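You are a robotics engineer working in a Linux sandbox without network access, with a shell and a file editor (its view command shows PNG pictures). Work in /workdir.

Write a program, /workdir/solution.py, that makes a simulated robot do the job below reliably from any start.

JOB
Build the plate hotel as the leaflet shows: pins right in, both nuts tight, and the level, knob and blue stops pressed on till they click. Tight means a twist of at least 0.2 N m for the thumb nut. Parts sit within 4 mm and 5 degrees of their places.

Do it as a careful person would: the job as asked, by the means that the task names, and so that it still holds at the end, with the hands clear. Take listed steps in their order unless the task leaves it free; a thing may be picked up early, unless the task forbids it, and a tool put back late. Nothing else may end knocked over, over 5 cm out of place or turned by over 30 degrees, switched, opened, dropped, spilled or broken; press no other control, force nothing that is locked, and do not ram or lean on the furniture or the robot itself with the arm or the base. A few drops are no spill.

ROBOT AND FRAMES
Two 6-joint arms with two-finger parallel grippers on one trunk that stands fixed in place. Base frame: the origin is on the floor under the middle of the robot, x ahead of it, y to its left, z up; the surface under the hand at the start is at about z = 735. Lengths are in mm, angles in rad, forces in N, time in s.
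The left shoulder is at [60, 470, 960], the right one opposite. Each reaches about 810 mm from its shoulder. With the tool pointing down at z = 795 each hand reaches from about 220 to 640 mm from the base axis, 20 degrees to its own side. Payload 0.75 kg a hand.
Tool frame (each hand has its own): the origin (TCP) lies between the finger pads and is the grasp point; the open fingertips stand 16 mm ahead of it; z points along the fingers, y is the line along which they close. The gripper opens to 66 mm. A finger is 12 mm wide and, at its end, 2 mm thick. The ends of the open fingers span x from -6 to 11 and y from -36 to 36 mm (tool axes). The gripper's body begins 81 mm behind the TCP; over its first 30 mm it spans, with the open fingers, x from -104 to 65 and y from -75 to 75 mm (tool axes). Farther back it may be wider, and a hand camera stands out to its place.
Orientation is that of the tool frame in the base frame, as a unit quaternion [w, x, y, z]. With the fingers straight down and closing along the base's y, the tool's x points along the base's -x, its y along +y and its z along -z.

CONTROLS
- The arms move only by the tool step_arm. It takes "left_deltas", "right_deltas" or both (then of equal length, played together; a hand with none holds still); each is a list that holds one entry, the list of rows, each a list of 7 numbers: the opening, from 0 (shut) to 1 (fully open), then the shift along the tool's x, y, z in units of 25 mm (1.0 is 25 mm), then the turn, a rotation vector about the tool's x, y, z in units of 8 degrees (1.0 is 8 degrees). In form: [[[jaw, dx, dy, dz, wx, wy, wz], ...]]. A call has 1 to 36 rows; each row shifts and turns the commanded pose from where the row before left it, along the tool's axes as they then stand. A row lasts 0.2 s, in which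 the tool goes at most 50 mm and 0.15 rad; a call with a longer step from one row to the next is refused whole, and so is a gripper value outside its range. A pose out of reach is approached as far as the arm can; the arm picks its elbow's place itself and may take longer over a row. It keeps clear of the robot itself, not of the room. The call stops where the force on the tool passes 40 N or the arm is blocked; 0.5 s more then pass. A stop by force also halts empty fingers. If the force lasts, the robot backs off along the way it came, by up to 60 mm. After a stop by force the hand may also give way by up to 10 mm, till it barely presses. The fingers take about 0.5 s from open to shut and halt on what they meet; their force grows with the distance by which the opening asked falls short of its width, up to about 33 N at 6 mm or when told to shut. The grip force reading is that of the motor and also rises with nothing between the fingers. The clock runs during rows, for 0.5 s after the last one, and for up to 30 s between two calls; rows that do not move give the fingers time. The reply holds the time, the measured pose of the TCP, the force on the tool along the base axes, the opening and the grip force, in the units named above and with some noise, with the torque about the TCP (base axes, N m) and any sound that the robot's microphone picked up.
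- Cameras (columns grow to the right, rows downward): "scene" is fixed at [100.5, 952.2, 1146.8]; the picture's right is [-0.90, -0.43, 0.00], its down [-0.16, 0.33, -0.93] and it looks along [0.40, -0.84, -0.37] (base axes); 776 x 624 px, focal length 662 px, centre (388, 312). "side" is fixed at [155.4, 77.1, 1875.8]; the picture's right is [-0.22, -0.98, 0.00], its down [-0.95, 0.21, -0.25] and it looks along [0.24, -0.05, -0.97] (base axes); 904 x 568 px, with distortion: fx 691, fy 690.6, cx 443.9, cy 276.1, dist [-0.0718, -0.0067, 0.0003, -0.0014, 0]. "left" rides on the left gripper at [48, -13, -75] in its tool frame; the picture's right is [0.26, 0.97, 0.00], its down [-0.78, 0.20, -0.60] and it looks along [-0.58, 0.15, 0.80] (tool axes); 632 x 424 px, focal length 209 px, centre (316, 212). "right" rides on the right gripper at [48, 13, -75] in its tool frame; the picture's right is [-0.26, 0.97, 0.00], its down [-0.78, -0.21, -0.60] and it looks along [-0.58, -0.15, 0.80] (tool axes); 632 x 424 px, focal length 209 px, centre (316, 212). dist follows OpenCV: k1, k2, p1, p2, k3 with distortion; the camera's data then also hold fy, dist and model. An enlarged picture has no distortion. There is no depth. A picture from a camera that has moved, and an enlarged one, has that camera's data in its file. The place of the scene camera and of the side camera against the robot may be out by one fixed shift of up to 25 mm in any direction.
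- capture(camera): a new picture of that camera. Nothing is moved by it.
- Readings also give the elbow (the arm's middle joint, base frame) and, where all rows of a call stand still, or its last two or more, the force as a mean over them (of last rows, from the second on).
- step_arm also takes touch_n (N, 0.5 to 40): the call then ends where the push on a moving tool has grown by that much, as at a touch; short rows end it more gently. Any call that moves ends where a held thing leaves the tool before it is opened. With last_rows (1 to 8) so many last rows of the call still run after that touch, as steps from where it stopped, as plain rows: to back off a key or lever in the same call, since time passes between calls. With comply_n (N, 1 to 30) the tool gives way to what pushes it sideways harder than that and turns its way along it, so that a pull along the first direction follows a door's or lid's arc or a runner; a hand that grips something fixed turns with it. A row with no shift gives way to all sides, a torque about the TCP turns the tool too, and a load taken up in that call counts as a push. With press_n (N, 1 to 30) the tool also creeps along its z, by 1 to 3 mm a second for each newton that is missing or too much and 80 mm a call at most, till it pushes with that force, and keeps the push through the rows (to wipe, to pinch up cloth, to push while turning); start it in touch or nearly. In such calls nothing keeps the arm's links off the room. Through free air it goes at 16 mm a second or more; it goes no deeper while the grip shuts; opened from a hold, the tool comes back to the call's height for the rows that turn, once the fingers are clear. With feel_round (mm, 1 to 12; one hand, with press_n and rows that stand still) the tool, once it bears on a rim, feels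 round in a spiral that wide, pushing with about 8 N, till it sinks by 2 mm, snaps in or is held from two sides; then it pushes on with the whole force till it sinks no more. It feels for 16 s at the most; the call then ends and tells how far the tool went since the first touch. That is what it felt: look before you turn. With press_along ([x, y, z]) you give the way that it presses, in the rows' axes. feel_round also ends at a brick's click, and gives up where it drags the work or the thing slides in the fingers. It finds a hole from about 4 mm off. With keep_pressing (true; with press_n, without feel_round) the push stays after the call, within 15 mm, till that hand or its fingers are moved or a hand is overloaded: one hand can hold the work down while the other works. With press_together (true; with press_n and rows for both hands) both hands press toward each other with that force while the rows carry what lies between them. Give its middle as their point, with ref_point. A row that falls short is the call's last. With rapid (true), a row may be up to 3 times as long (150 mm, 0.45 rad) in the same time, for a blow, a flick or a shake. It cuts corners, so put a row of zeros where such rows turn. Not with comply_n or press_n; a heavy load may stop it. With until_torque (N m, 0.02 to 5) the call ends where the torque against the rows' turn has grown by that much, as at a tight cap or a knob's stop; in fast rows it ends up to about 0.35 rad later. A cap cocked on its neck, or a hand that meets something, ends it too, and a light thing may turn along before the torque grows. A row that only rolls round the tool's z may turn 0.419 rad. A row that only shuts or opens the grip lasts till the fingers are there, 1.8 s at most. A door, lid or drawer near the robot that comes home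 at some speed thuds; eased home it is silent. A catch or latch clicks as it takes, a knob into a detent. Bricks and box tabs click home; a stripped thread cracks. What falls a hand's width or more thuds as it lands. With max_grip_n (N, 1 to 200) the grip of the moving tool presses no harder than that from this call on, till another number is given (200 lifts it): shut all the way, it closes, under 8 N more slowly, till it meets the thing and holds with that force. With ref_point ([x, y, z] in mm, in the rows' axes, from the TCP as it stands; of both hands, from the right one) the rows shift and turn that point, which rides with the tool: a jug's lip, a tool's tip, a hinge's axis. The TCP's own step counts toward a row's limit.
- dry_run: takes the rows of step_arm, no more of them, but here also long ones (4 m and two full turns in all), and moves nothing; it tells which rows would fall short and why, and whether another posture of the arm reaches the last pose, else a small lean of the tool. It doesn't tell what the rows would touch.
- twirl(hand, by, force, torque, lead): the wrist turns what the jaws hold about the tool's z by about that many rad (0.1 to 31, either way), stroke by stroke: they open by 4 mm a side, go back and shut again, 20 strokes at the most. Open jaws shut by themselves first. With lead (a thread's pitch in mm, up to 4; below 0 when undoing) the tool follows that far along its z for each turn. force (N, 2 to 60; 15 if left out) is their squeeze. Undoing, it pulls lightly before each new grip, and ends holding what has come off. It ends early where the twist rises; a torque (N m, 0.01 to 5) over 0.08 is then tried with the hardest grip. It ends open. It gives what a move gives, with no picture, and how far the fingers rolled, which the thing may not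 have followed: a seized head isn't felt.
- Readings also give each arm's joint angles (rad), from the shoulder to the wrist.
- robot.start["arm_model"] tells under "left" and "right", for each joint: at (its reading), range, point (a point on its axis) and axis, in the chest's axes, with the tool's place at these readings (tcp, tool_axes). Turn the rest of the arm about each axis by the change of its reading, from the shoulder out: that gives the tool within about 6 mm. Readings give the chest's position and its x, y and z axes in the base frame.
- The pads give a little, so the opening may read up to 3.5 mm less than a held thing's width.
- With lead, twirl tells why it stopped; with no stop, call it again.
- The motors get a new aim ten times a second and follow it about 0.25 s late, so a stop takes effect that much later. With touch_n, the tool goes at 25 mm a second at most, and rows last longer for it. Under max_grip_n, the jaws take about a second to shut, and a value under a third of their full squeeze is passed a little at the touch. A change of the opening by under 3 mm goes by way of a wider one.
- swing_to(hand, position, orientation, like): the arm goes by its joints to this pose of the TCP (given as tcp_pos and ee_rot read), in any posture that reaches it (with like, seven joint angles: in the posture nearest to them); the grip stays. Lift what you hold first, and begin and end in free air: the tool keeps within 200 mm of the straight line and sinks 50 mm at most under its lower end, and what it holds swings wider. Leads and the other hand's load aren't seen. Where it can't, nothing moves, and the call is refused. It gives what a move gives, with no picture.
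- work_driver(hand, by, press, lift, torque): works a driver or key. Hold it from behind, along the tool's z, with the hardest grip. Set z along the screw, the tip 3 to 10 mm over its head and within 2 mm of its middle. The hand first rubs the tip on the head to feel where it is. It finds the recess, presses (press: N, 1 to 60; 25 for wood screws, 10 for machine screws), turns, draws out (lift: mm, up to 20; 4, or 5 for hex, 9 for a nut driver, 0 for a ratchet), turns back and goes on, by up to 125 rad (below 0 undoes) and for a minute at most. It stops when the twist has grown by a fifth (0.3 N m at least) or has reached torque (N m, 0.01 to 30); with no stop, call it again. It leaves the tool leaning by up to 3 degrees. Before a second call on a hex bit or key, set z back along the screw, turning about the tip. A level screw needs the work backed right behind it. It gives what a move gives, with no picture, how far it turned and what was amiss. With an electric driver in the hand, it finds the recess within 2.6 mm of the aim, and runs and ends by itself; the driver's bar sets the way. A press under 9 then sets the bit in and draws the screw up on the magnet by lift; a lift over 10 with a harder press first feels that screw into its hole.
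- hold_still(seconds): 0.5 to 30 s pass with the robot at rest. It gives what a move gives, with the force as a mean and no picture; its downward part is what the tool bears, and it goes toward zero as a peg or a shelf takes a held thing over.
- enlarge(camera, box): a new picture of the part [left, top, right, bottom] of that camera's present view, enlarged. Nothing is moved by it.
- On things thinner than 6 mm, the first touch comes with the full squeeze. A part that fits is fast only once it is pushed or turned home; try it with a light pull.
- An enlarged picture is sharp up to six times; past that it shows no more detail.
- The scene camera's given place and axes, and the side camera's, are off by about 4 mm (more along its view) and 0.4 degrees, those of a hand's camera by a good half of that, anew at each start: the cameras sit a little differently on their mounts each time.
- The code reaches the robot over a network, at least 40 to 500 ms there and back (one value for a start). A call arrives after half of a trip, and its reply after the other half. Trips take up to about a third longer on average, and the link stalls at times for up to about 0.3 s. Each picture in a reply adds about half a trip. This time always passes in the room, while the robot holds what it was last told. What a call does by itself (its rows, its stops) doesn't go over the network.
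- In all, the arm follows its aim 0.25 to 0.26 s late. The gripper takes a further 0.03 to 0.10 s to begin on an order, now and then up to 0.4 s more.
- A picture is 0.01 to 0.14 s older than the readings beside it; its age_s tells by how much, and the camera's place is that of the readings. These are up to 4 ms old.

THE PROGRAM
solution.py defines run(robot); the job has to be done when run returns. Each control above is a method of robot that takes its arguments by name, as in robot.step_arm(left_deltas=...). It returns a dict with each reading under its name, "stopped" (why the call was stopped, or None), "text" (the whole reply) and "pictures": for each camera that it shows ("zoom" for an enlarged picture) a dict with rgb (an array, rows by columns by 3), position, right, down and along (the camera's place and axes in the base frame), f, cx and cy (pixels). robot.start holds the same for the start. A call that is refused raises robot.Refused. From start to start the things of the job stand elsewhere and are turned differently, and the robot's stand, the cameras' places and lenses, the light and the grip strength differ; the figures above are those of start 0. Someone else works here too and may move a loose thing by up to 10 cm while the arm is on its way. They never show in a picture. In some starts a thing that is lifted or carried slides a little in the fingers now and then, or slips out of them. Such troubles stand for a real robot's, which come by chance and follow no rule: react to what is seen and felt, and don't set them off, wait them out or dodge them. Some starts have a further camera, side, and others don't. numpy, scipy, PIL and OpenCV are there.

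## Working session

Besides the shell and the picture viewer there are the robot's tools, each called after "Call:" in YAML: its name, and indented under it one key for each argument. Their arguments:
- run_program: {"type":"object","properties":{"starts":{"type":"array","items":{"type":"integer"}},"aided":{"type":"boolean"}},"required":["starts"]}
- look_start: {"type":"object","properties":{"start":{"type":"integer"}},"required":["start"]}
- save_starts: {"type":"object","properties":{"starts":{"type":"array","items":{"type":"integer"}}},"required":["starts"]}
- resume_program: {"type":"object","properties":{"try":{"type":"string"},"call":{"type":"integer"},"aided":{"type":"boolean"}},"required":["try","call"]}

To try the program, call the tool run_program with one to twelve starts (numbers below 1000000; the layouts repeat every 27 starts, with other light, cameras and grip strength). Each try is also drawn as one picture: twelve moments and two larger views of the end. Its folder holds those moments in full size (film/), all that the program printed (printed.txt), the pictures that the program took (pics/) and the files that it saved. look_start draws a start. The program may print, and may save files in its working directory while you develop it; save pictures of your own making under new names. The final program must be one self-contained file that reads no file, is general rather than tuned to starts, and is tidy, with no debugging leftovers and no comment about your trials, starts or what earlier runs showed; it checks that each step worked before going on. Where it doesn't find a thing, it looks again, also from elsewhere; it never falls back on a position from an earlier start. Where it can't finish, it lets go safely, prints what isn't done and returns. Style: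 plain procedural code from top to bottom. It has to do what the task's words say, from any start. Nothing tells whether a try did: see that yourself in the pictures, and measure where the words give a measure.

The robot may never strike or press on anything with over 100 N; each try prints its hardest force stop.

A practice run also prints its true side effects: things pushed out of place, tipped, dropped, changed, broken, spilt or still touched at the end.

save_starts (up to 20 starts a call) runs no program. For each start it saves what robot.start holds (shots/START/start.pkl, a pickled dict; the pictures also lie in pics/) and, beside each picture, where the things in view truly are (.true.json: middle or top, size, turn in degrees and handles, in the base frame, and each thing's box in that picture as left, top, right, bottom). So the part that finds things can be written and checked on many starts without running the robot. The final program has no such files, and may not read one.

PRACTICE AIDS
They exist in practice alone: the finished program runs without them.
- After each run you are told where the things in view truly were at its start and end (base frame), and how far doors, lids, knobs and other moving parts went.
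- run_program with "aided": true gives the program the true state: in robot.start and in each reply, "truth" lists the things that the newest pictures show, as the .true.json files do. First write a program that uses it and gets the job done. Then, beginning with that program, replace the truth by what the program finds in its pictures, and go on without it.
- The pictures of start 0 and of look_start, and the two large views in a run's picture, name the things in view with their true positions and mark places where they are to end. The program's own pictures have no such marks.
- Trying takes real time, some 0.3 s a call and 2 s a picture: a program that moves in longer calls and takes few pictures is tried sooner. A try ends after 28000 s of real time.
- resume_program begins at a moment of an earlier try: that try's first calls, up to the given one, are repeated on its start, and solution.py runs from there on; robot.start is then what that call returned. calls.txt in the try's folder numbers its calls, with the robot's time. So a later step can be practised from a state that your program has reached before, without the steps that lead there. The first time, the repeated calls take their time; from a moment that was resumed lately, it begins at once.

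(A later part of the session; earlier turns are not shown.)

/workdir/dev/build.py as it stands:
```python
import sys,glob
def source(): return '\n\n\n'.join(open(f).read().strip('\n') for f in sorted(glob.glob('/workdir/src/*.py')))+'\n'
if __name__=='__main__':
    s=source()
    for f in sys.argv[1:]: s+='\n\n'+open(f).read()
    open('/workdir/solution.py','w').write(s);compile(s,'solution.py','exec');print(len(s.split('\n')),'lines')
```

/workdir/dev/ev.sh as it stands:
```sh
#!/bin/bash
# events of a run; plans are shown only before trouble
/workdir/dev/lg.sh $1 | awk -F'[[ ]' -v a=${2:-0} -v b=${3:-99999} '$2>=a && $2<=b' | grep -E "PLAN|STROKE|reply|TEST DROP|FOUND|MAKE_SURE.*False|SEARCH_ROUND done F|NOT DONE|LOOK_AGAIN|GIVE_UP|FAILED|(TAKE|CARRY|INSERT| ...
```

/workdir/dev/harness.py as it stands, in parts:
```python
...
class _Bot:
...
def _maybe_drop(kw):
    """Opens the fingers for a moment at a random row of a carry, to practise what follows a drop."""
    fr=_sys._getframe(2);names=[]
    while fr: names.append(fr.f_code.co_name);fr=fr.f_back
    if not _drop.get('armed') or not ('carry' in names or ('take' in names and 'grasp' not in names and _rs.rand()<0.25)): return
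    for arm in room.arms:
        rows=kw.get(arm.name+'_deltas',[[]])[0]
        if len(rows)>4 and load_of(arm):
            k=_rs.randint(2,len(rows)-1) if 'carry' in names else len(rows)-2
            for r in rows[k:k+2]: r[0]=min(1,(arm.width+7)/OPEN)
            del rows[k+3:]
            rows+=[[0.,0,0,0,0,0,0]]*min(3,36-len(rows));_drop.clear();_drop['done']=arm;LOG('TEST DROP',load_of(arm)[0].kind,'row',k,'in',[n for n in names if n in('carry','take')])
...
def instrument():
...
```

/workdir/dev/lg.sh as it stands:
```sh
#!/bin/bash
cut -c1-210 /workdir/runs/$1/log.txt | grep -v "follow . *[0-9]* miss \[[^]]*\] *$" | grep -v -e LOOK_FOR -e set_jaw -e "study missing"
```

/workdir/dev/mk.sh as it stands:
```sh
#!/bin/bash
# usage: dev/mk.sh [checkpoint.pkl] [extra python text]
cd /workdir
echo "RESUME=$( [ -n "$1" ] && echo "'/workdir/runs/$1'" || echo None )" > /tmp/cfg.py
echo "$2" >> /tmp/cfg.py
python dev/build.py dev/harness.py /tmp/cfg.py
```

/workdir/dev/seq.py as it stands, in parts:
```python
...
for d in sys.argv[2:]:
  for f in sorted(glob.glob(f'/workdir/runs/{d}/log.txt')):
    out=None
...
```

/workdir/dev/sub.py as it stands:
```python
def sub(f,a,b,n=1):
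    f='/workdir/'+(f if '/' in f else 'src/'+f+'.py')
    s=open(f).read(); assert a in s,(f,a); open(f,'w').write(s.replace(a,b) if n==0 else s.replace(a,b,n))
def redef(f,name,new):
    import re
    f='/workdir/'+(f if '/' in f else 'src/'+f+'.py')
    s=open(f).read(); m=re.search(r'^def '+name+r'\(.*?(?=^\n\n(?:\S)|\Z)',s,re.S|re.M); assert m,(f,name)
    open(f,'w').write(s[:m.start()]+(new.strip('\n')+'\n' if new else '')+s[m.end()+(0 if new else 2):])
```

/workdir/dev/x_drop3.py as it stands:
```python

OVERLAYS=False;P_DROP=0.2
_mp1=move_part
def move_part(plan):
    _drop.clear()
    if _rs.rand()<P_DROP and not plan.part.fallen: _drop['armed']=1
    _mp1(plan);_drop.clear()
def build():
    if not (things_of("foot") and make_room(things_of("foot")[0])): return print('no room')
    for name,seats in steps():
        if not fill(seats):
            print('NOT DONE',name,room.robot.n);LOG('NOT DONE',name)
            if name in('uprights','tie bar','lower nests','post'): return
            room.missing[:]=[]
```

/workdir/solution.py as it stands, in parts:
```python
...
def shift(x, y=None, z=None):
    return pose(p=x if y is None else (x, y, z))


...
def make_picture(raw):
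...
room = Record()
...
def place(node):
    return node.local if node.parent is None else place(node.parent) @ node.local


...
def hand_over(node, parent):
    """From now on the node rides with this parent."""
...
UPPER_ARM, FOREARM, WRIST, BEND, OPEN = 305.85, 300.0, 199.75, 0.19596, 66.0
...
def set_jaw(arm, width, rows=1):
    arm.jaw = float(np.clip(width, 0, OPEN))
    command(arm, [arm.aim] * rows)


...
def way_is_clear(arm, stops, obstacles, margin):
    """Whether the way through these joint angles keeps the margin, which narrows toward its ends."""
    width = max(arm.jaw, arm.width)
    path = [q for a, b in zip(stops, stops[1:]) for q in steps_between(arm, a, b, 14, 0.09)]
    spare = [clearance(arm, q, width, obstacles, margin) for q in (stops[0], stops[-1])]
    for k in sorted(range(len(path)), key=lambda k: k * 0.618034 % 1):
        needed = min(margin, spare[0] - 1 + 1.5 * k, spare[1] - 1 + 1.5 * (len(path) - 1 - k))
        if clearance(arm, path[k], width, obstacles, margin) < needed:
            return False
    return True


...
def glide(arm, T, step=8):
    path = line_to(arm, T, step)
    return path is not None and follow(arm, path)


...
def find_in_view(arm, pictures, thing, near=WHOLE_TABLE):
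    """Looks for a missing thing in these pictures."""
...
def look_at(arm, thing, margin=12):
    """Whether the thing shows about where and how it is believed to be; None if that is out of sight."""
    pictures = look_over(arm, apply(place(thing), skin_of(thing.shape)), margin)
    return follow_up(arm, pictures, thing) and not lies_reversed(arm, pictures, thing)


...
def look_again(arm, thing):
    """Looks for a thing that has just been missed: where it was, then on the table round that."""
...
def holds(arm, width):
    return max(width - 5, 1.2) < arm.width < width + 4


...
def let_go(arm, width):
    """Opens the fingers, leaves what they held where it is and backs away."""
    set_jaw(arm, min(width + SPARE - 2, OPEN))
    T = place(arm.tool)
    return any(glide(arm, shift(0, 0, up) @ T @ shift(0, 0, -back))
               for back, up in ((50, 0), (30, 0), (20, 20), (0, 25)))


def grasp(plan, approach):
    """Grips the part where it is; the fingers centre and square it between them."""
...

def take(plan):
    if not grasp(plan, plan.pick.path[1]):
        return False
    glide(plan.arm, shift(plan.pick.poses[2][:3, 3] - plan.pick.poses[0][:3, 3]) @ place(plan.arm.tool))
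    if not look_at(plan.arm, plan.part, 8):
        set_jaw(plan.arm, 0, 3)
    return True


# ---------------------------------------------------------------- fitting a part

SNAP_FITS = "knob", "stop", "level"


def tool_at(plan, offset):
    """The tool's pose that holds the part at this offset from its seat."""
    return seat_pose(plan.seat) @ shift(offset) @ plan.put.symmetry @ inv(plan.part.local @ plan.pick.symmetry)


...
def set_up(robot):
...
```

View /workdir/v/a.png

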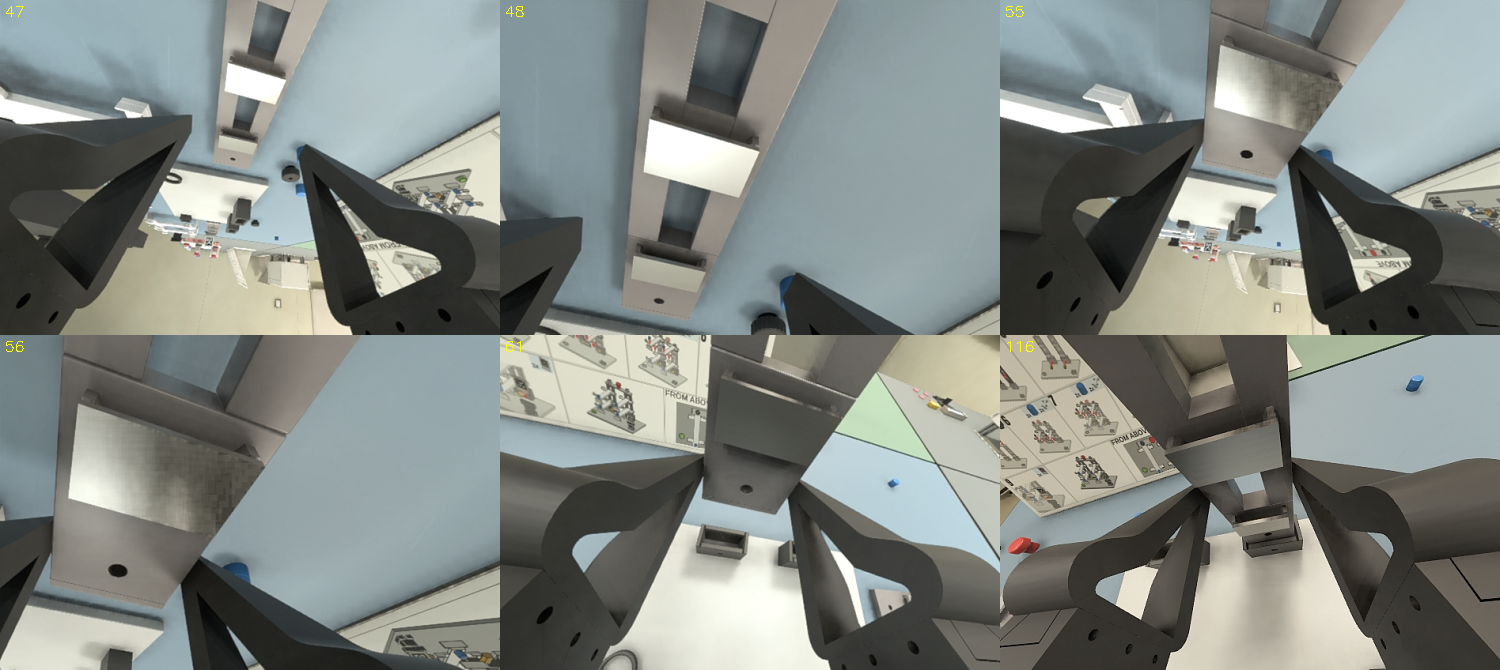

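```bash
cd /workdir && for f in runs/03[0-4]_*/log.txt; do awk -v f=$f '/GRASP True/{g=1;next} g&&/ see /{n++; if($0!~/ True /){print f,$0}; g=0} /TAKE/{g=0}' $f; done | sed -E 's/ +/ /g; s/moved.* n / n /; s#runs/##; s#/log.txt##' | cut -c1-130; cat runs/03[0-4]_*/log.txt | grep -c "GRASP True"; grep -h "can't t" runs/034_start29/calls.txt | head -3; sed -n 420,423p runs/034_start29/calls.txt; python - <<'E'
import pickle,numpy as np
np.set_printoptions(precision=2,suppress=True,linewidth=200)
with open('/workdir/runs/034_start29/moves.pkl','rb') as f:
    while True:
        try: m=pickle.load(f)
        except EOFError: break
        if 720<m[7]<730 and len(m[2])>30: print(m[0],m[1][0],m[3]);print(np.array(m[2])[::3])
E
```

```text
031_start22 [111 198] see upright False  n 129 0.18/21/1 0.24/35/10 0.25/36/3
031_start28 [956 1752] see post False  n 77 0.00/2/0 0.00/2/0 0.00/2/1
032_start12 [67 116] see upright False  n 124 0.11/12/6 0.16/27/14 0.37/36/19
032_start12 [86 145] see upright False  n 124 0.09/15/3 0.19/31/6 0.26/35/2
032_start12 [182 279] see nut False  n 45 0.00/0/0 0.00/0/0 0.00/0/0
032_start17 [94 166] see upright False  n 126 0.13/15/5 0.13/25/12 0.13/29/2
032_start23 [68 150] see upright False  n 144 0.08/18/5 0.30/45/17 0.36/44/3
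032_start23 [88 185] see upright False  n 109 0.11/14/5 0.19/28/10 0.27/29/4
032_start23 [165 324] see nut False  n 45 0.00/0/0 0.00/0/0 0.00/0/0
032_start3 [97 158] see upright False  n 117 0.17/22/9 0.22/32/10 0.25/34/4
032_start3 [171 258] see nut False  n 48 0.17/6/2 0.27/10/3 0.29/9/4
032_start5 [165 297] see bar False  n 66 0.09/5/0 0.09/5/1 0.54/45/28
032_start5 [223 394] see knob False  n 65 0.05/2/1 0.05/2/0 0.06/1/3
032_start9 [97 184] see upright False  n 119 0.17/16/4 0.20/27/9 0.20/31/3
032_start9 [137 246] see pin False  n 29 0.03/2/0 0.00/3/1 0.37/33/11
032_start9 [155 269] see bar False  n 92 0.34/23/12 0.33/23/9 0.39/28/7
033_start12 [60 113] see nest False  n 193 0.12/23/21 0.12/31/30 0.51/94/28
033_start12 [123 209] see nest False  n 195 0.19/39/10 0.17/40/8 0.63/118/41
033_start12 [165 275] see stop False  n 28 0.00/0/0 0.00/0/0 0.00/0/0
033_start12 [183 301] see post False  n 158 0.15/22/4 0.17/25/4 0.85/290/83
033_start23 [59 133] see nest False  n 184 0.11/25/5 0.14/26/4 0.20/42/3
033_start23 [101 207] see stop False  n 21 0.00/0/0 0.00/0/0 0.21/5/2
033_start23 [140 285] see nest False  n 187 0.08/20/5 0.15/34/9 0.14/32/1
033_start23 [216 432] see level False  n 25 0.00/0/0 0.00/1/1 0.00/0/0
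033_start3 [182 285] see stop False  n 24 0.00/0/0 0.00/0/0 0.00/0/0
033_start3 [220 335] see level False  n 24 0.00/0/0 0.00/0/0 0.00/0/0
033_start5 [60 129] see nest False  n 199 0.12/24/10 0.19/35/26 0.21/46/10
033_start5 [79 161] see stop False  n 19 0.00/0/0 0.00/0/0 0.10/3/2
033_start9 [161 292] see stop False  n 22 0.00/0/0 0.11/2/2 0.42/15/28
033_start9 [181 323] see stop None  n 9 0.00/0/0
033_start9 [220 382] see level False  n 25 0.00/0/0 0.00/0/0 0.00/0/0
033_start9 [240 411] see target False  n 80 0.53/36/3 0.51/42/7 0.54/57/10
034_start31 [44 116] see upright False  n 123 0.13/21/5 0.18/31/5 0.27/37/3
034_start33 [161 268] see nest False  n 124 0.10/11/2 0.15/15/5 0.25/25/19
034_start34 [43 114] see upright False  n 298 0.23/67/15 0.27/72/5 0.30/84/7
034_start35 [43 100] see upright False  n 117 0.28/35/8 0.29/35/5 0.31/35/1
034_start37 [239 419] see bar False  n 75 0.20/11/1 0.19/11/2 0.40/29/16
605
420 717.1 s capture
421 717.3 s enlarge
422 726.8 s step_arm
423 731.7 s step_arm
right [ 1.23  0.84  1.28 -0.47  0.44 -2.45] [ 0.85 -1.03  1.92 -0.8   1.4  -1.87]
[[ 1.23  0.82  1.27 -0.47  0.44 -2.45]
 [ 1.23  0.7   1.2  -0.47  0.44 -2.45]
 [ 1.23  0.58  1.12 -0.47  0.44 -2.45]
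 [ 1.23  0.46  1.05 -0.47  0.44 -2.45]
 [ 1.15  0.31  1.07 -0.45  0.49 -2.45]
 [ 1.    0.12  1.19 -0.4   0.57 -2.45]
 [ 0.84 -0.08  1.31 -0.35  0.67 -2.45]
 [ 0.66 -0.29  1.45 -0.29  0.77 -2.45]
 [ 0.46 -0.54  1.61 -0.23  0.89 -2.45]
 [ 0.23 -0.82  1.78 -0.15  1.02 -2.45]
 [-0.03 -1.14  1.99 -0.07  1.17 -2.45]
 [-0.25 -1.25  2.1   0.    1.3  -2.45]
 [-0.25 -0.73  1.94  0.    1.3  -2.45]]
```

```bash
cd /workdir && cat > /tmp/e1.py <<'E'
exec(open('/workdir/dev/sub.py').read())
redef('k_work','take','''
def take(plan):
    """Grips and lifts the part. One that is then held, but not seen where it should be, is put back."""
    if not grasp(plan, plan.pick.path[1]):
        return False
    arm, part, low = plan.arm, plan.part, place(plan.arm.tool)
    glide(arm, shift(plan.pick.poses[2][:3, 3] - plan.pick.poses[0][:3, 3]) @ low)
    if look_at(arm, part, 8):
        return True
    set_jaw(arm, 0, 3)
    if part.kind == "target" or not holds(arm, plan.width) or look_at(arm, part, 8) is not False:
        return True
    glide(arm, low)
    hand_over(part, None)
    let_go(arm, plan.width)
    look_again(arm, part)
    return False
''')
sub('g_plan','''    """Whether the way through these joint angles keeps the margin, which narrows toward its ends."""
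''','''    """Whether the way through these joint angles keeps the margin, which narrows toward its ends.

    It must not lead the wrist over the shoulder, where the arm would swing round.
    """
    if min(UPPER_ARM * sin(q[1] + BEND) + FOREARM * sin(q[1] + q[2]) for q in stops[1:-1]) < 80:
        return False
''')
sub('dev/harness.py','_rs.rand()<0.25','_rs.rand()<0.12')
E
python /tmp/e1.py; bash dev/mk.sh "" "$(cat dev/x_drop3.py)"; cat > /tmp/t2.py <<'E'
import pickle,os,types
os.chdir('/tmp');src=open('/workdir/solution.py').read();exec(src)
st=pickle.load(open('/workdir/shots/5/start.pkl','rb'))
class R:
    start=st;Refused=KeyError
    def __getattr__(s,k): raise AttributeError(k)
instrument();set_up(_Bot(R()));arm=room.arms[0];t=room.missing[-1];t.fallen=True
print(find_in_view(arm,[make_picture(st['pictures']['left'])],t,(400,200,200)),os.listdir('dumps'))
E
python /tmp/t2.py; tail -2 /tmp/log.txt
```

```text
2556 lines
False ['0000_find_nut.pkl']
[0 0]  not found nut
```

Call:
run_program:
  starts: [29,31,33,34,35,37,40,41]

```text
start 29: the program ran to its end; ended at 1804 s after 1167 calls; force stops 0; side effects: none; picture: runs/035_start29/film.png
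truly, at the start (base frame, mm): hotel foot middle [405.0, -80.0, 762.0], turned -90.0 degrees; slotted upright middle [456.0, 214.0, 747.0], turned 8.0 degrees; locking pin middle [224.0, 45.0, 743.0], turned -104.0 degrees; plate nest middle [293.0, 202.0, 755.0], turned -72.0 degrees; plate nest middle [296.0, 378.0, 755.0], turned 104.0 degrees; slotted upright middle [428.0, -373.0, 747.0], turned 180.0 degrees; locking pin middle [248.0, -231.0, 743.0], turned -90.0 degrees; plate nest middle [282.0, -325.0, 755.0], turned -82.0 degrees; plate nest middle [286.0, -483.0, 755.0], turned -61.0 degrees; tie bar middle [222.0, -91.0, 746.0], turned -110.0 degrees; target post middle [489.0, -574.0, 764.0], turned -27.0 degrees; camera target middle [517.0, -513.0, 771.0], turned 12.0 degrees; thumb nut middle [600.0, -59.0, 744.0], turned -81.0 degrees; plate stop middle [600.0, 217.0, 744.0], turned -34.0 degrees; plate stop middle [532.0, 196.0, 744.0], turned -17.0 degrees; thumb nut middle [545.0, -297.0, 744.0], turned 114.0 degrees
truly, at the end (base frame, mm): hotel foot middle [405.0, -80.0, 762.0], turned -90.0 degrees; slotted upright middle [474.0, -20.0, 853.0], turned -90.0 degrees; locking pin middle [465.0, -20.0, 768.0], turned -89.0 degrees; plate nest middle [386.0, -21.0, 886.0], turned -90.0 degrees; plate nest middle [387.0, -20.0, 816.0], turned -90.0 degrees; slotted upright middle [474.0, -140.0, 853.0], turned -90.0 degrees; locking pin middle [464.0, -140.0, 768.0], turned -91.0 degrees; plate nest middle [385.0, -139.0, 886.0], turned -90.0 degrees; plate nest middle [387.0, -140.0, 816.0], turned -90.0 degrees; tie bar middle [476.0, -81.0, 945.0], turned -90.0 degrees; target post middle [345.0, -218.0, 778.0], turned 89.0 degrees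; camera target middle [345.0, -218.0, 823.0], turned 89.0 degrees; thumb nut middle [477.0, -20.0, 953.0], turned -179.0 degrees; plate stop middle [311.0, -21.0, 903.0], turned -139.0 degrees; plate stop middle [312.0, -20.0, 833.0], turned -63.0 degrees; thumb nut middle [477.0, -140.0, 953.0], turned 98.0 degrees
calls 1167 t 1804 built 19

start 31: the program ran to its end; ended at 2189 s after 1203 calls; force stops 0; side effects: none; picture: runs/035_start31/film.png
truly, at the start (base frame, mm): hotel foot middle [455.0, -30.0, 762.0], turned -90.0 degrees; slotted upright middle [481.0, 298.0, 747.0], turned -10.0 degrees; locking pin middle [305.0, 153.0, 743.0], turned -110.0 degrees; plate nest middle [324.0, 245.0, 755.0], turned -97.0 degrees; plate nest middle [325.0, 445.0, 755.0], turned -62.0 degrees; slotted upright middle [485.0, -339.0, 747.0], turned 180.0 degrees; locking pin middle [292.0, -170.0, 743.0], turned -80.0 degrees; plate nest middle [338.0, -276.0, 755.0], turned -99.0 degrees; plate nest middle [343.0, -453.0, 755.0], turned 77.0 degrees; tie bar middle [270.0, -44.0, 746.0], turned -71.0 degrees; target post middle [649.0, -155.0, 764.0], turned 139.0 degrees; camera target middle [669.0, -485.0, 771.0], turned -30.0 degrees; thumb nut middle [605.0, 167.0, 744.0], turned -45.0 degrees; plate stop middle [550.0, 256.0, 744.0], turned -95.0 degrees; plate stop middle [560.0, 206.0, 744.0], turned 173.0 degrees; thumb nut middle [680.0, -249.0, 744.0], turned 10.0 degrees
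truly, at the end (base frame, mm): hotel foot middle [455.0, -30.0, 762.0], turned -90.0 degrees; slotted upright middle [524.0, 30.0, 853.0], turned -90.0 degrees; locking pin middle [514.0, 30.0, 768.0], turned -95.0 degrees; plate nest middle [390.0, 68.0, 828.0], turned -88.0 degrees; plate nest middle [437.0, 30.0, 816.0], turned -90.0 degrees; slotted upright middle [524.0, -90.0, 853.0], turned -90.0 degrees; locking pin middle [514.0, -89.0, 768.0], turned -93.0 degrees; plate nest middle [436.0, -90.0, 886.0], turned -90.0 degrees; plate nest middle [437.0, -89.0, 816.0], turned -90.0 degrees; tie bar middle [527.0, -31.0, 945.0], turned -89.0 degrees; target post middle [395.0, -168.0, 778.0], turned -90.0 degrees; camera target middle [395.0, -168.0, 823.0], turned 90.0 degrees; thumb nut middle [527.0, 30.0, 953.0], turned -125.0 degrees; plate stop middle [362.0, 31.0, 833.0], turned 8.0 degrees; plate stop middle [560.0, 206.0, 744.0], turned 173.0 degrees; thumb nut middle [527.0, -90.0, 953.0], turned 7.0 degrees
NOT DONE upper nests 996
NOT DONE upper stops 1028
NOT DONE upper nests 1028
calls 1203 t 2189 built 17

start 33: the program ran to its end; ended at 390 s after 196 calls; force stops 0; side effects: none; picture: runs/035_start33/film.png
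truly, at the start (base frame, mm): hotel foot middle [405.0, 20.0, 762.0], turned -90.0 degrees; slotted upright middle [445.0, 347.0, 747.0], turned -6.0 degrees; locking pin middle [252.0, 143.0, 743.0], turned -85.0 degrees; plate nest middle [306.0, 257.0, 755.0], turned -95.0 degrees; plate nest middle [276.0, 403.0, 755.0], turned 93.0 degrees; slotted upright middle [463.0, -281.0, 747.0], turned -177.0 degrees; locking pin middle [253.0, -146.0, 743.0], turned -90.0 degrees; plate nest middle [306.0, -223.0, 755.0], turned -88.0 degrees; plate nest middle [255.0, -404.0, 755.0], turned -4.0 degrees; tie bar middle [220.0, 12.0, 746.0], turned 106.0 degrees; target post middle [561.0, -517.0, 764.0], turned 87.0 degrees; camera target middle [594.0, -431.0, 771.0], turned -37.0 degrees; thumb nut middle [545.0, 196.0, 744.0], turned -82.0 degrees; plate stop middle [526.0, 252.0, 744.0], turned -103.0 degrees; plate stop middle [529.0, 327.0, 744.0], turned -173.0 degrees; thumb nut middle [612.0, -80.0, 744.0], turned -40.0 degrees
truly, at the end (base frame, mm): hotel foot middle [405.0, 20.0, 762.0], turned -90.0 degrees; slotted upright middle [475.0, 140.0, 802.0], turned -90.0 degrees; locking pin middle [252.0, 143.0, 743.0], turned -85.0 degrees; plate nest middle [306.0, 257.0, 755.0], turned -95.0 degrees; plate nest middle [276.0, 403.0, 755.0], turned 93.0 degrees; slotted upright middle [475.0, -40.0, 853.0], turned -90.0 degrees; locking pin middle [253.0, -146.0, 743.0], turned -90.0 degrees; plate nest middle [306.0, -223.0, 755.0], turned -88.0 degrees; plate nest middle [255.0, -404.0, 755.0], turned -4.0 degrees; tie bar middle [220.0, 12.0, 746.0], turned 106.0 degrees; target post middle [561.0, -517.0, 764.0], turned 87.0 degrees; camera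 target middle [594.0, -431.0, 771.0], turned -37.0 degrees; thumb nut middle [545.0, 196.0, 744.0], turned -82.0 degrees; plate stop middle [526.0, 252.0, 744.0], turned -103.0 degrees; plate stop middle [529.0, 327.0, 744.0], turned -173.0 degrees; thumb nut middle [612.0, -80.0, 744.0], turned -40.0 degrees
NOT DONE uprights 195
calls 196 t 390 built 1

start 34: the program ran to its end; ended at 2019 s after 1134 calls; force stops 0; side effects: none; picture: runs/035_start34/film.png
truly, at the start (base frame, mm): hotel foot middle [455.0, -30.0, 762.0], turned -90.0 degrees; slotted upright middle [485.0, 279.0, 747.0], turned 0.0 degrees; locking pin middle [304.0, 123.0, 743.0], turned -96.0 degrees; plate nest middle [331.0, 224.0, 755.0], turned -92.0 degrees; plate nest middle [346.0, 397.0, 755.0], turned 125.0 degrees; slotted upright middle [483.0, -332.0, 747.0], turned -178.0 degrees; locking pin middle [269.0, -152.0, 743.0], turned -80.0 degrees; plate nest middle [337.0, -279.0, 755.0], turned -83.0 degrees; plate nest middle [334.0, -422.0, 755.0], turned -88.0 degrees; tie bar middle [264.0, -23.0, 746.0], turned -87.0 degrees; target post middle [323.0, -544.0, 764.0], turned 31.0 degrees; camera target middle [479.0, -499.0, 771.0], turned 32.0 degrees; thumb nut middle [572.0, 182.0, 744.0], turned 62.0 degrees; plate stop middle [614.0, 134.0, 744.0], turned -172.0 degrees; plate stop middle [569.0, 228.0, 744.0], turned 112.0 degrees; thumb nut middle [607.0, -150.0, 744.0], turned -173.0 degrees
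truly, at the end (base frame, mm): hotel foot middle [455.0, -30.0, 762.0], turned -90.0 degrees; slotted upright middle [524.0, 30.0, 853.0], turned -90.0 degrees; locking pin middle [515.0, 30.0, 768.0], turned -91.0 degrees; plate nest middle [436.0, 29.0, 886.0], turned -90.0 degrees; plate nest middle [437.0, 30.0, 816.0], turned -90.0 degrees; slotted upright middle [524.0, -90.0, 853.0], turned -90.0 degrees; locking pin middle [514.0, -89.0, 768.0], turned -93.0 degrees; plate nest middle [437.0, -90.0, 816.0], turned -90.0 degrees; plate nest middle [435.0, -89.0, 886.0], turned -90.0 degrees; tie bar middle [527.0, -29.0, 945.0], turned -89.0 degrees; target post middle [395.0, -168.0, 778.0], turned -90.0 degrees; camera target middle [395.0, -168.0, 823.0], turned -91.0 degrees; thumb nut middle [527.0, 30.0, 953.0], turned 68.0 degrees; plate stop middle [361.0, 29.0, 903.0], turned 151.0 degrees; plate stop middle [362.0, 30.0, 833.0], turned -111.0 degrees; thumb nut middle [527.0, -90.0, 953.0], turned 135.0 degrees
calls 1134 t 2019 built 19

start 35: the program ran to its end; ended at 2246 s after 1515 calls; force stops 0; side effects: ph stop2 on the floor; picture: runs/035_start35/film.png
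truly, at the start (base frame, mm): hotel foot middle [455.0, -30.0, 762.0], turned -90.0 degrees; slotted upright middle [481.0, 294.0, 747.0], turned 2.0 degrees; locking pin middle [281.0, 90.0, 743.0], turned -79.0 degrees; plate nest middle [321.0, 250.0, 755.0], turned -81.0 degrees; plate nest middle [335.0, 446.0, 755.0], turned -97.0 degrees; slotted upright middle [498.0, -322.0, 747.0], turned -177.0 degrees; locking pin middle [295.0, -193.0, 743.0], turned -77.0 degrees; plate nest middle [328.0, -290.0, 755.0], turned -89.0 degrees; plate nest middle [340.0, -487.0, 755.0], turned -49.0 degrees; tie bar middle [276.0, -45.0, 746.0], turned -95.0 degrees; target post middle [754.0, -477.0, 764.0], turned -97.0 degrees; camera target middle [538.0, -517.0, 771.0], turned 22.0 degrees; thumb nut middle [613.0, 84.0, 744.0], turned -151.0 degrees; plate stop middle [566.0, 196.0, 744.0], turned 162.0 degrees; plate stop middle [539.0, 263.0, 744.0], turned 176.0 degrees; thumb nut middle [632.0, -156.0, 744.0], turned -121.0 degrees
truly, at the end (base frame, mm): hotel foot middle [455.0, -30.0, 762.0], turned -90.0 degrees; slotted upright middle [524.0, 30.0, 853.0], turned -90.0 degrees; locking pin middle [515.0, 30.0, 768.0], turned -90.0 degrees; plate nest middle [437.0, 30.0, 816.0], turned -90.0 degrees; plate nest middle [436.0, 30.0, 886.0], turned -90.0 degrees; slotted upright middle [524.0, -90.0, 853.0], turned -90.0 degrees; locking pin middle [515.0, -90.0, 768.0], turned -91.0 degrees; plate nest middle [435.0, -89.0, 886.0], turned -90.0 degrees; plate nest middle [437.0, -90.0, 816.0], turned -90.0 degrees; tie bar middle [526.0, -30.0, 945.0], turned -90.0 degrees; target post middle [395.0, -168.0, 778.0], turned -90.0 degrees; camera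 target middle [396.0, -167.0, 823.0], turned 90.0 degrees; thumb nut middle [527.0, 30.0, 953.0], turned -143.0 degrees; plate stop middle [362.0, 30.0, 833.0], turned -177.0 degrees; plate stop middle [153.0, 337.0, 9.0], turned 145.0 degrees; thumb nut middle [527.0, -90.0, 953.0], turned 154.0 degrees
NOT DONE upper stops 1396
calls 1515 t 2246 built 18

start 37: the program ran to its end; ended at 1620 s after 1001 calls; force stops 0; side effects: none; picture: runs/035_start37/film.png
truly, at the start (base frame, mm): hotel foot middle [455.0, -30.0, 762.0], turned -90.0 degrees; slotted upright middle [474.0, 270.0, 747.0], turned 4.0 degrees; locking pin middle [259.0, 128.0, 743.0], turned -87.0 degrees; plate nest middle [320.0, 214.0, 755.0], turned -90.0 degrees; plate nest middle [304.0, 407.0, 755.0], turned 178.0 degrees; slotted upright middle [494.0, -319.0, 747.0], turned -177.0 degrees; locking pin middle [284.0, -197.0, 743.0], turned -117.0 degrees; plate nest middle [328.0, -296.0, 755.0], turned -95.0 degrees; plate nest middle [333.0, -487.0, 755.0], turned 22.0 degrees; tie bar middle [273.0, -16.0, 746.0], turned -104.0 degrees; target post middle [761.0, -331.0, 764.0], turned -50.0 degrees; camera target middle [576.0, -485.0, 771.0], turned 23.0 degrees; thumb nut middle [621.0, 56.0, 744.0], turned 81.0 degrees; plate stop middle [538.0, 257.0, 744.0], turned -8.0 degrees; plate stop middle [543.0, 318.0, 744.0], turned -113.0 degrees; thumb nut middle [599.0, -91.0, 744.0], turned 32.0 degrees
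truly, at the end (base frame, mm): hotel foot middle [455.0, -30.0, 762.0], turned -90.0 degrees; slotted upright middle [524.0, 30.0, 853.0], turned -90.0 degrees; locking pin middle [496.0, 21.0, 907.0], turned 150.0 degrees; plate nest middle [435.0, 29.0, 886.0], turned -90.0 degrees; plate nest middle [437.0, 30.0, 816.0], turned -90.0 degrees; slotted upright middle [524.0, -90.0, 853.0], turned -90.0 degrees; locking pin middle [514.0, -90.0, 768.0], turned -91.0 degrees; plate nest middle [435.0, -90.0, 886.0], turned -90.0 degrees; plate nest middle [437.0, -89.0, 816.0], turned -90.0 degrees; tie bar middle [526.0, -29.0, 945.0], turned 90.0 degrees; target post middle [395.0, -168.0, 778.0], turned 89.0 degrees; camera target middle [395.0, -168.0, 823.0], turned 89.0 degrees; thumb nut middle [527.0, 30.0, 953.0], turned 47.0 degrees; plate stop middle [362.0, 30.0, 833.0], turned 49.0 degrees; plate stop middle [360.0, 29.0, 903.0], turned -65.0 degrees; thumb nut middle [599.0, -91.0, 744.0], turned 32.0 degrees
NOT DONE pins 300
NOT DONE thumb nuts 524
NOT DONE pins 573
calls 1001 t 1620 built 17

start 40: the program ran to its end; ended at 1850 s after 1172 calls; force stops 0; side effects: none; picture: runs/035_start40/film.png
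truly, at the start (base frame, mm): hotel foot middle [455.0, -30.0, 762.0], turned -90.0 degrees; slotted upright middle [501.0, 277.0, 747.0], turned 10.0 degrees; locking pin middle [296.0, 100.0, 743.0], turned -89.0 degrees; plate nest middle [312.0, 215.0, 755.0], turned 79.0 degrees; plate nest middle [339.0, 386.0, 755.0], turned -47.0 degrees; slotted upright middle [483.0, -388.0, 747.0], turned 180.0 degrees; locking pin middle [296.0, -177.0, 743.0], turned -82.0 degrees; plate nest middle [332.0, -298.0, 755.0], turned -114.0 degrees; plate nest middle [323.0, -457.0, 755.0], turned -100.0 degrees; tie bar middle [296.0, -55.0, 746.0], turned -75.0 degrees; target post middle [573.0, -535.0, 764.0], turned 76.0 degrees; camera target middle [502.0, -530.0, 771.0], turned -11.0 degrees; thumb nut middle [604.0, 128.0, 744.0], turned -158.0 degrees; plate stop middle [633.0, 217.0, 744.0], turned 95.0 degrees; plate stop middle [675.0, 237.0, 744.0], turned 164.0 degrees; thumb nut middle [610.0, -100.0, 744.0], turned -125.0 degrees
truly, at the end (base frame, mm): hotel foot middle [455.0, -30.0, 762.0], turned -90.0 degrees; slotted upright middle [524.0, 30.0, 853.0], turned -90.0 degrees; locking pin middle [514.0, 31.0, 768.0], turned -93.0 degrees; plate nest middle [437.0, 30.0, 816.0], turned -90.0 degrees; plate nest middle [435.0, 30.0, 886.0], turned -90.0 degrees; slotted upright middle [524.0, -90.0, 853.0], turned -90.0 degrees; locking pin middle [514.0, -89.0, 768.0], turned 92.0 degrees; plate nest middle [437.0, -89.0, 816.0], turned -90.0 degrees; plate nest middle [435.0, -89.0, 886.0], turned -90.0 degrees; tie bar middle [526.0, -29.0, 945.0], turned -90.0 degrees; target post middle [395.0, -168.0, 778.0], turned -90.0 degrees; camera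 target middle [395.0, -168.0, 823.0], turned 90.0 degrees; thumb nut middle [527.0, 30.0, 953.0], turned 77.0 degrees; plate stop middle [362.0, 30.0, 833.0], turned 157.0 degrees; plate stop middle [360.0, 30.0, 903.0], turned 114.0 degrees; thumb nut middle [732.0, -82.0, 744.0], turned -28.0 degrees
NOT DONE thumb nuts 635
calls 1172 t 1850 built 18

start 41: the program ran to its end; ended at 492 s after 228 calls; force stops 0; side effects: none; picture: runs/035_start41/film.png
truly, at the start (base frame, mm): hotel foot middle [455.0, -80.0, 762.0], turned -90.0 degrees; slotted upright middle [473.0, 219.0, 747.0], turned 0.0 degrees; locking pin middle [261.0, 58.0, 743.0], turned -122.0 degrees; plate nest middle [325.0, 150.0, 755.0], turned -91.0 degrees; plate nest middle [446.0, 433.0, 755.0], turned -96.0 degrees; slotted upright middle [538.0, -388.0, 747.0], turned -178.0 degrees; locking pin middle [298.0, -213.0, 743.0], turned -88.0 degrees; plate nest middle [349.0, -336.0, 755.0], turned -83.0 degrees; plate nest middle [368.0, -545.0, 755.0], turned -139.0 degrees; tie bar middle [276.0, -99.0, 746.0], turned 112.0 degrees; target post middle [510.0, -563.0, 764.0], turned 118.0 degrees; camera target middle [692.0, -515.0, 771.0], turned 37.0 degrees; thumb nut middle [530.0, 166.0, 744.0], turned 107.0 degrees; plate stop middle [617.0, 128.0, 744.0], turned 28.0 degrees; plate stop middle [579.0, 183.0, 744.0], turned -168.0 degrees; thumb nut middle [602.0, -123.0, 744.0], turned -129.0 degrees
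truly, at the end (base frame, mm): hotel foot middle [455.0, -80.0, 762.0], turned -90.0 degrees; slotted upright middle [526.0, -20.0, 853.0], turned -90.0 degrees; locking pin middle [261.0, 58.0, 743.0], turned -122.0 degrees; plate nest middle [325.0, 150.0, 755.0], turned -91.0 degrees; plate nest middle [446.0, 433.0, 755.0], turned -96.0 degrees; slotted upright middle [539.0, -222.0, 796.0], turned -90.0 degrees; locking pin middle [298.0, -213.0, 743.0], turned -88.0 degrees; plate nest middle [349.0, -336.0, 755.0], turned -83.0 degrees; plate nest middle [368.0, -545.0, 755.0], turned -139.0 degrees; tie bar middle [276.0, -99.0, 746.0], turned 112.0 degrees; target post middle [510.0, -563.0, 764.0], turned 118.0 degrees; camera target middle [692.0, -515.0, 771.0], turned 37.0 degrees; thumb nut middle [530.0, 166.0, 744.0], turned 107.0 degrees; plate stop middle [617.0, 128.0, 744.0], turned 28.0 degrees; plate stop middle [579.0, 183.0, 744.0], turned -168.0 degrees; thumb nut middle [604.0, -154.0, 744.0], turned -137.0 degrees
NOT DONE uprights 227
calls 228 t 492 built 1
```

```bash
cd /workdir; for s in 29 31 33 34 35 37 40 41; do echo "== $s"; bash dev/ev.sh 035_start$s | grep -v -E "travel FAILED|CARRY False|GIVE_UP|LOOK_AGAIN None|heard: thud|CHECKPOINT"; done
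```

```text
== 29
  ok 32:ASID 55:upri
89 PLAN upright@[425 -374] right -> [480 -140 749] t 0.5
     101 FOUND upright [447 -450 747] up [-0 -0 1] yaw -180
     101 TAKE False
  ok 101:upri 133:pin@ 156:pin@ 209:pin@ 231:pin@ 261:bar@
284 PLAN bar@[477 -357] right -> [479 -81 934] t 1.7
     294 TEST DROP bar row 12 in ['carry']
     300 FOUND bar [404 -231 758] up [-0 -0.1 1 ] yaw 90
     303 FOUND bar [404 -231 760] up [-0 0 1] yaw 90
  ok 303:bar@ 334:nut@ 365:righ 449:nut@ 472:nut@ 506:righ 605:knob 685:nest 717:nest 740:nest 769:stop 801:stop 832:nest 855:nest
887 PLAN nest@[279 -325] right -> [341 -379 735] t 0.1
     898 TEST DROP nest row 16 in ['carry']
     904 FOUND nest [351 -373 756] up [-0 0 1] yaw 166
     907 FOUND nest [352 -374 756] up [0 0 1] yaw 166
  ok 907:nest 957:stop 989:stop
1021 PLAN post@[484 -577] right -> [344 -217 747] t 1.6
     1030 TEST DROP post row 9 in ['carry']
     1036 FOUND post [309 -536 756] up [1 -0 0.3] yaw 4
     1039 FOUND post [309 -535 757] up [1 -0 0.3] yaw 6
  ok 1039:post
1061 PLAN post@[327 -496] right -> [344 -217 747] t 0.6
     1071 TAKE False
  ok 1071:post 1101:leve
1133 PLAN target@[513 -516] right -> [344 -217 792] t 0.1
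  ok
== 31
  ok 32:upri 64:upri 96:pin@ 117:pin@
147 PLAN pin@[302 154] left -> [452 261 743] t 0.0
     157 TEST DROP pin row 11 in ['carry']
     166 FOUND pin [398 150 741] up [0.1 0 1 ] yaw 87
     169 FOUND pin [400 150 744] up [-0 0 1] yaw 87
  ok 169:pin@ 189:pin@
220 PLAN bar@[267 -44] right -> [527 -30 934] t 2.5
     230 TEST DROP bar row 7 in ['carry']
     236 FOUND bar [394 -9 760] up [-0 -0 1] yaw -83
     239 FOUND bar [394 -9 760] up [0 0 1] yaw 97
  ok 239:bar@ 293:nut@ 336:righ 425:nut@ 470:left 594:knob
662 PLAN nest@[338 -454] right -> [434 -91 799] t 0.7
     671 TEST DROP nest row 21 in ['carry']
     677 FOUND nest [347 -313 775] up [-0.3 -0.2 0.9] yaw -141
     680 FOUND nest [348 -313 776] up [-0.3 -0.2 0.9] yaw -141
680 PLAN nest@[348 -313] right -> [435 -90 798] t 1.2
     705 PUSH_HOME False
     718 PUSH_HOME False
  ok 737:nest
767 PLAN stop@[548 256] left -> [360 31 826] t 0.7
     778 TEST DROP stop row 20 in ['carry']
     784 FOUND stop [367 117 758] up [0 0 1] yaw 0
     788 FOUND stop [368 115 758] up [-0 -0 1] yaw 1
  ok 788:stop 820:stop 849:nest
879 PLAN nest@[321 247] left -> [433 30 868] t 1.3
     888 TEST DROP nest row 7 in ['carry']
     900 SEARCH_ROUND done False
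     996 NOT DONE upper nests
  ok 996:stop
1028 PLAN None
     1028 NOT DONE upper stops
     1028 NOT DONE upper nests
  ok 1028:post 1050:post
1082 PLAN level@[496 523] left -> [394 106 748] t 0.9
     1116 PUSH_HOME False
     1117 reply ['heard: pop']
     1132 reply ['heard: pop']
     1134 PUSH_HOME False
     1153 PUSH_HOME False
     1154 reply ['heard: pop']
1170 PLAN target@[666 -487] right -> [393 -167 793] t 0.1
  ok
== 33
  ok 32:upri
64 PLAN upright@[442 342] left -> [476 74 749] t 0.5
     76 FOUND upright [467 398 747] up [0 -0 1] yaw -6
     76 TAKE False
76 PLAN upright@[467 398] left -> [476 74 749] t 0.5
     87 TEST DROP upright row 19 in ['carry']
     99 SEARCH_ROUND done False
     195 NOT DONE uprights
  ok
== 34
  ok 32:upri 65:upri 98:pin@ 119:pin@ 160:pin@
181 PLAN pin@[566 -421] right -> [515 -88 769] t 2.8
     231 PUSH_HOME False
258 PLAN bar@[263 -21] right -> [528 -28 935] t 2.6
     270 FOUND bar [261 78 746] up [-0 0 1] yaw 93
     270 TAKE False
  ok 270:bar@ 299:nut@ 351:left 466:nut@ 499:righ
592 PLAN knob@[607 400] left -> [529 -28 944] t 0.6
     602 TEST DROP knob row 20 in ['carry']
     608 FOUND knob [444 37 765] up [-0.2 0 -1 ] yaw 180
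     611 FOUND knob [444 38 763] up [0 -0 1] yaw 5
611 PLAN knob@[444 38] right -> [530 -28 944] t 0.4
  ok 672:nest
703 PLAN nest@[337 -278] right -> [437 -88 799] t 1.6
     713 reply ['stopped in row 1 (right hand): the held thing left the tool']
     718 FOUND nest [336 -277 756] up [0 -0 1] yaw -83
     721 FOUND nest [337 -278 756] up [0 0 1] yaw -83
  ok 721:nest 752:stop 783:stop
814 PLAN nest@[331 226] left -> [437 31 867] t 1.0
     841 PUSH_HOME False
  ok 861:nest
883 PLAN nest@[339 -352] right -> [436 -90 868] t 0.7
     892 TEST DROP nest row 14 in ['carry']
     898 FOUND nest [360 -300 755] up [0 0 1] yaw 101
     901 FOUND nest [361 -300 756] up [-0 0 1] yaw 101
  ok 901:nest
932 PLAN stop@[614 136] left -> [361 30 894] t 1.2
     942 TEST DROP stop row 6 in ['carry']
     948 FOUND stop [638 150 744] up [0 0 1] yaw 0
     951 FOUND stop [638 150 744] up [-0 0 1] yaw 0
  ok 951:stop 982:stop 1024:post
1055 PLAN level@[619 523] left -> [396 106 748] t 1.5
     1082 reply ['heard: pop']
     1084 PUSH_HOME False
1101 PLAN target@[478 -499] right -> [396 -166 793] t 0.1
  ok
== 35
32 PLAN upright@[481 296] left -> [531 32 749] t 0.5
     41 reply ['stopped in row 7 (left hand): the held thing left the tool']
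     41 glide FAILED
     49 FOUND upright [483 296 746] up [0 0 1] yaw 3
     52 FOUND upright [482 296 745] up [0 -0 1] yaw 3
  ok 52:upri 81:upri 111:pin@ 133:pin@ 166:pin@ 190:pin@
222 PLAN bar@[275 -43] right -> [528 -29 935] t 2.9
     231 TEST DROP bar row 4 in ['carry']
     237 FOUND bar [290 -16 746] up [0 -0 1] yaw -84
     240 FOUND bar [290 -16 746] up [-0 -0 1] yaw 96
240 PLAN bar@[290 -16] right -> [528 -28 935] t 2.4
     254 FOUND bar [287 -54 746] up [0 0 1] yaw 87
     257 FOUND bar [286 -54 746] up [0 0 1] yaw -93
  ok 257:bar@ 297:nut@ 339:righ 427:nut@ 470:left 595:knob
659 PLAN nest@[339 -488] right -> [436 -88 799] t 1.1
     686 PUSH_HOME False
  ok 704:nest 759:stop
791 PLAN stop@[538 265] left -> [362 31 824] t 0.7
     802 TEST DROP stop row 10 in ['carry']
     814 SEARCH_ROUND done False
     856 FOUND stop [356 105 758] up [1 -0 -0] yaw -144
     859 MAKE_SURE stop False
     862 FOUND stop [368 125 758] up [0 -0 1] yaw -7
     865 MAKE_SURE stop False
916 PLAN stop@[565 198] left -> [361 32 824] t 0.8
     927 TEST DROP stop row 6 in ['carry']
     933 FOUND stop [560 204 744] up [-0 -0 -1] yaw 167
     936 FOUND stop [560 204 744] up [-0 0 1] yaw 1
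     942 SEARCH_ROUND done False
     984 FOUND stop [355 105 758] up [0.1 -0 -1 ] yaw -179
     987 MAKE_SURE stop False
1041 PLAN stop@[560 204] left -> [361 32 824] t 0.7
  ok 1093:nest
1122 PLAN nest@[333 449] left -> [389 358 735] t 0.0
     1134 reply ['stopped in row 15 (left hand): the held thing left the tool']
     1139 FOUND nest [379 382 756] up [0 0 1] yaw -168
     1142 FOUND nest [379 381 756] up [-0 0 1] yaw -168
  ok 1142:nest
1269 PLAN stop@[655 -213] right -> [360 -88 894] t 1.2
     1396 NOT DONE upper stops
  ok 1396:post 1419:post 1452:leve
1482 PLAN target@[538 -518] right -> [395 -167 793] t 0.1
  ok
== 37
  ok 32:ASID 54:upri 84:upri 118:pin@ 140:pin@
182 PLAN pin@[255 124] left -> [430 438 743] t 0.9
     192 TEST DROP pin row 7 in ['carry']
     204 SEARCH_ROUND done False
     300 NOT DONE pins
  ok 300:bar@
322 PLAN bar@[543 -316] right -> [527 -31 934] t 2.3
     331 TEST DROP bar row 2 in ['carry']
     337 FOUND bar [512 -319 745] up [-0 -0.1 1 ] yaw 64
     340 FOUND bar [513 -318 746] up [-0 0 1] yaw 64
  ok 340:bar@ 370:nut@ 401:left
524 PLAN None
     524 NOT DONE thumb nuts
524 PLAN knob@[585 373] left -> [526 -31 945] t 0.5
     573 NOT DONE pins
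  ok 573:nest 606:nest 639:stop
669 PLAN stop@[533 256] left -> [358 26 824] t 0.7
     681 TEST DROP stop row 5 in ['carry']
     687 FOUND stop [504 228 744] up [0 -0 1] yaw -2
     690 FOUND stop [504 229 744] up [0 0 1] yaw 4
  ok 690:stop
722 PLAN nest@[316 211] left -> [433 27 868] t 0.8
     759 PUSH_HOME False
  ok 778:nest
808 PLAN stop@[538 318] left -> [357 27 895] t 0.7
     818 TEST DROP stop row 4 in ['carry']
     824 FOUND stop [513 281 744] up [0 0 1] yaw -1
     827 FOUND stop [514 282 744] up [0 0 1] yaw 3
  ok 827:stop 858:stop 887:post 907:post 937:leve
969 PLAN target@[579 -487] right -> [394 -171 793] t 0.1
  ok
== 40
32 PLAN ASIDE nut@[611 -95] right -> [600 -126 735] t 1.1
     42 TEST DROP nut row 4 in ['carry']
     48 FOUND nut [735 -76 743] up [-0 -0 -1] yaw 180
     51 FOUND nut [731 -77 745] up [-0 -0 -1] yaw -174
  ok 51:upri
82 PLAN upright@[487 -387] right -> [531 -87 749] t 0.5
     110 PUSH_HOME False
129 PLAN pin@[295 102] left -> [401 355 743] t 0.0
     139 TEST DROP pin row 6 in ['carry']
     145 FOUND pin [273 144 740] up [0 0 1] yaw 139
     148 FOUND pin [275 144 741] up [-0.1 0 1 ] yaw 139
  ok 148:pin@ 170:pin@ 200:pin@
222 PLAN pin@[487 -245] right -> [517 -87 769] t 1.7
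     232 TEST DROP pin row 8 in ['carry']
     238 FOUND pin [461 -278 742] up [0 0 1] yaw 105
     241 FOUND pin [461 -278 744] up [-0 -0 1] yaw 108
  ok 241:pin@ 262:pin@ 294:bar@ 338:None
338 PLAN nut@[604 132] left -> [531 33 951] t 1.1
     349 TEST DROP nut row 7 in ['carry']
     355 FOUND nut [515 173 747] up [1 -0 -0] yaw 160
     358 FOUND nut [515 172 748] up [1 -0 0] yaw 47
358 PLAN nut@[515 172] left -> [510 298 737] t 1.6
     377 TAKE False
377 PLAN nut@[509 162] left -> [493 288 737] t 2.7
     398 FOUND nut [510 167 748] up [1 0 0] yaw -16
     401 MAKE_SURE nut False
     404 FOUND nut [510 167 748] up [1 -0 -0] yaw 151
     407 FOUND nut [510 167 748] up [1 -0 -0] yaw 157
     407 TAKE False
407 PLAN nut@[510 167] left -> [307 147 737] t 2.5
     429 FOUND nut [508 167 747] up [1 0 0] yaw -16
     432 FOUND nut [508 167 749] up [1 -0 0] yaw -15
     432 TAKE False
  ok 432:nut@ 453:nut@ 495:left 611:None 611:None 611:ASID 635:None
635 PLAN None
     635 NOT DONE thumb nuts
  ok 635:knob
724 PLAN nest@[311 216] left -> [437 33 799] t 0.8
     733 TEST DROP nest row 21 in ['carry']
     739 FOUND nest [332 115 765] up [-0 0.1 1 ] yaw -72
     742 FOUND nest [332 114 764] up [-0 0.1 1 ] yaw -72
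  ok 742:nest
773 PLAN nest@[334 -297] right -> [438 -87 799] t 1.1
     783 TEST DROP nest row 8 in ['carry']
     789 FOUND nest [414 -127 764] up [-0 0.1 1 ] yaw -88
     792 FOUND nest [414 -127 765] up [-0 0.1 1 ] yaw -88
  ok 792:nest 821:stop 852:stop
884 PLAN nest@[336 388] left -> [437 32 868] t 0.9
     893 FOUND nest [393 421 755] up [-0 -0 1] yaw -48
     893 TAKE False
  ok 893:nest 923:nest 944:nest 974:stop 1005:stop 1036:post
1066 PLAN level@[646 321] left -> [397 107 748] t 1.6
     1078 TEST DROP level row 21 in ['carry']
     1084 FOUND level [533 244 744] up [0.1 -0 1 ] yaw 0
     1087 FOUND level [534 244 742] up [0 -0 -1] yaw 178
  ok 1087:leve 1109:leve
1139 PLAN target@[506 -528] right -> [398 -166 793] t 0.1
  ok
== 41
  ok 32:ASID 53:upri
110 PLAN upright@[540 -393] right -> [534 -144 749] t 0.7
     120 TEST DROP upright row 22 in ['carry']
     121 reply ['stopped in row 28 (right hand): the held thing left the tool']
     132 SEARCH_ROUND done False
     227 NOT DONE uprights
  ok
```

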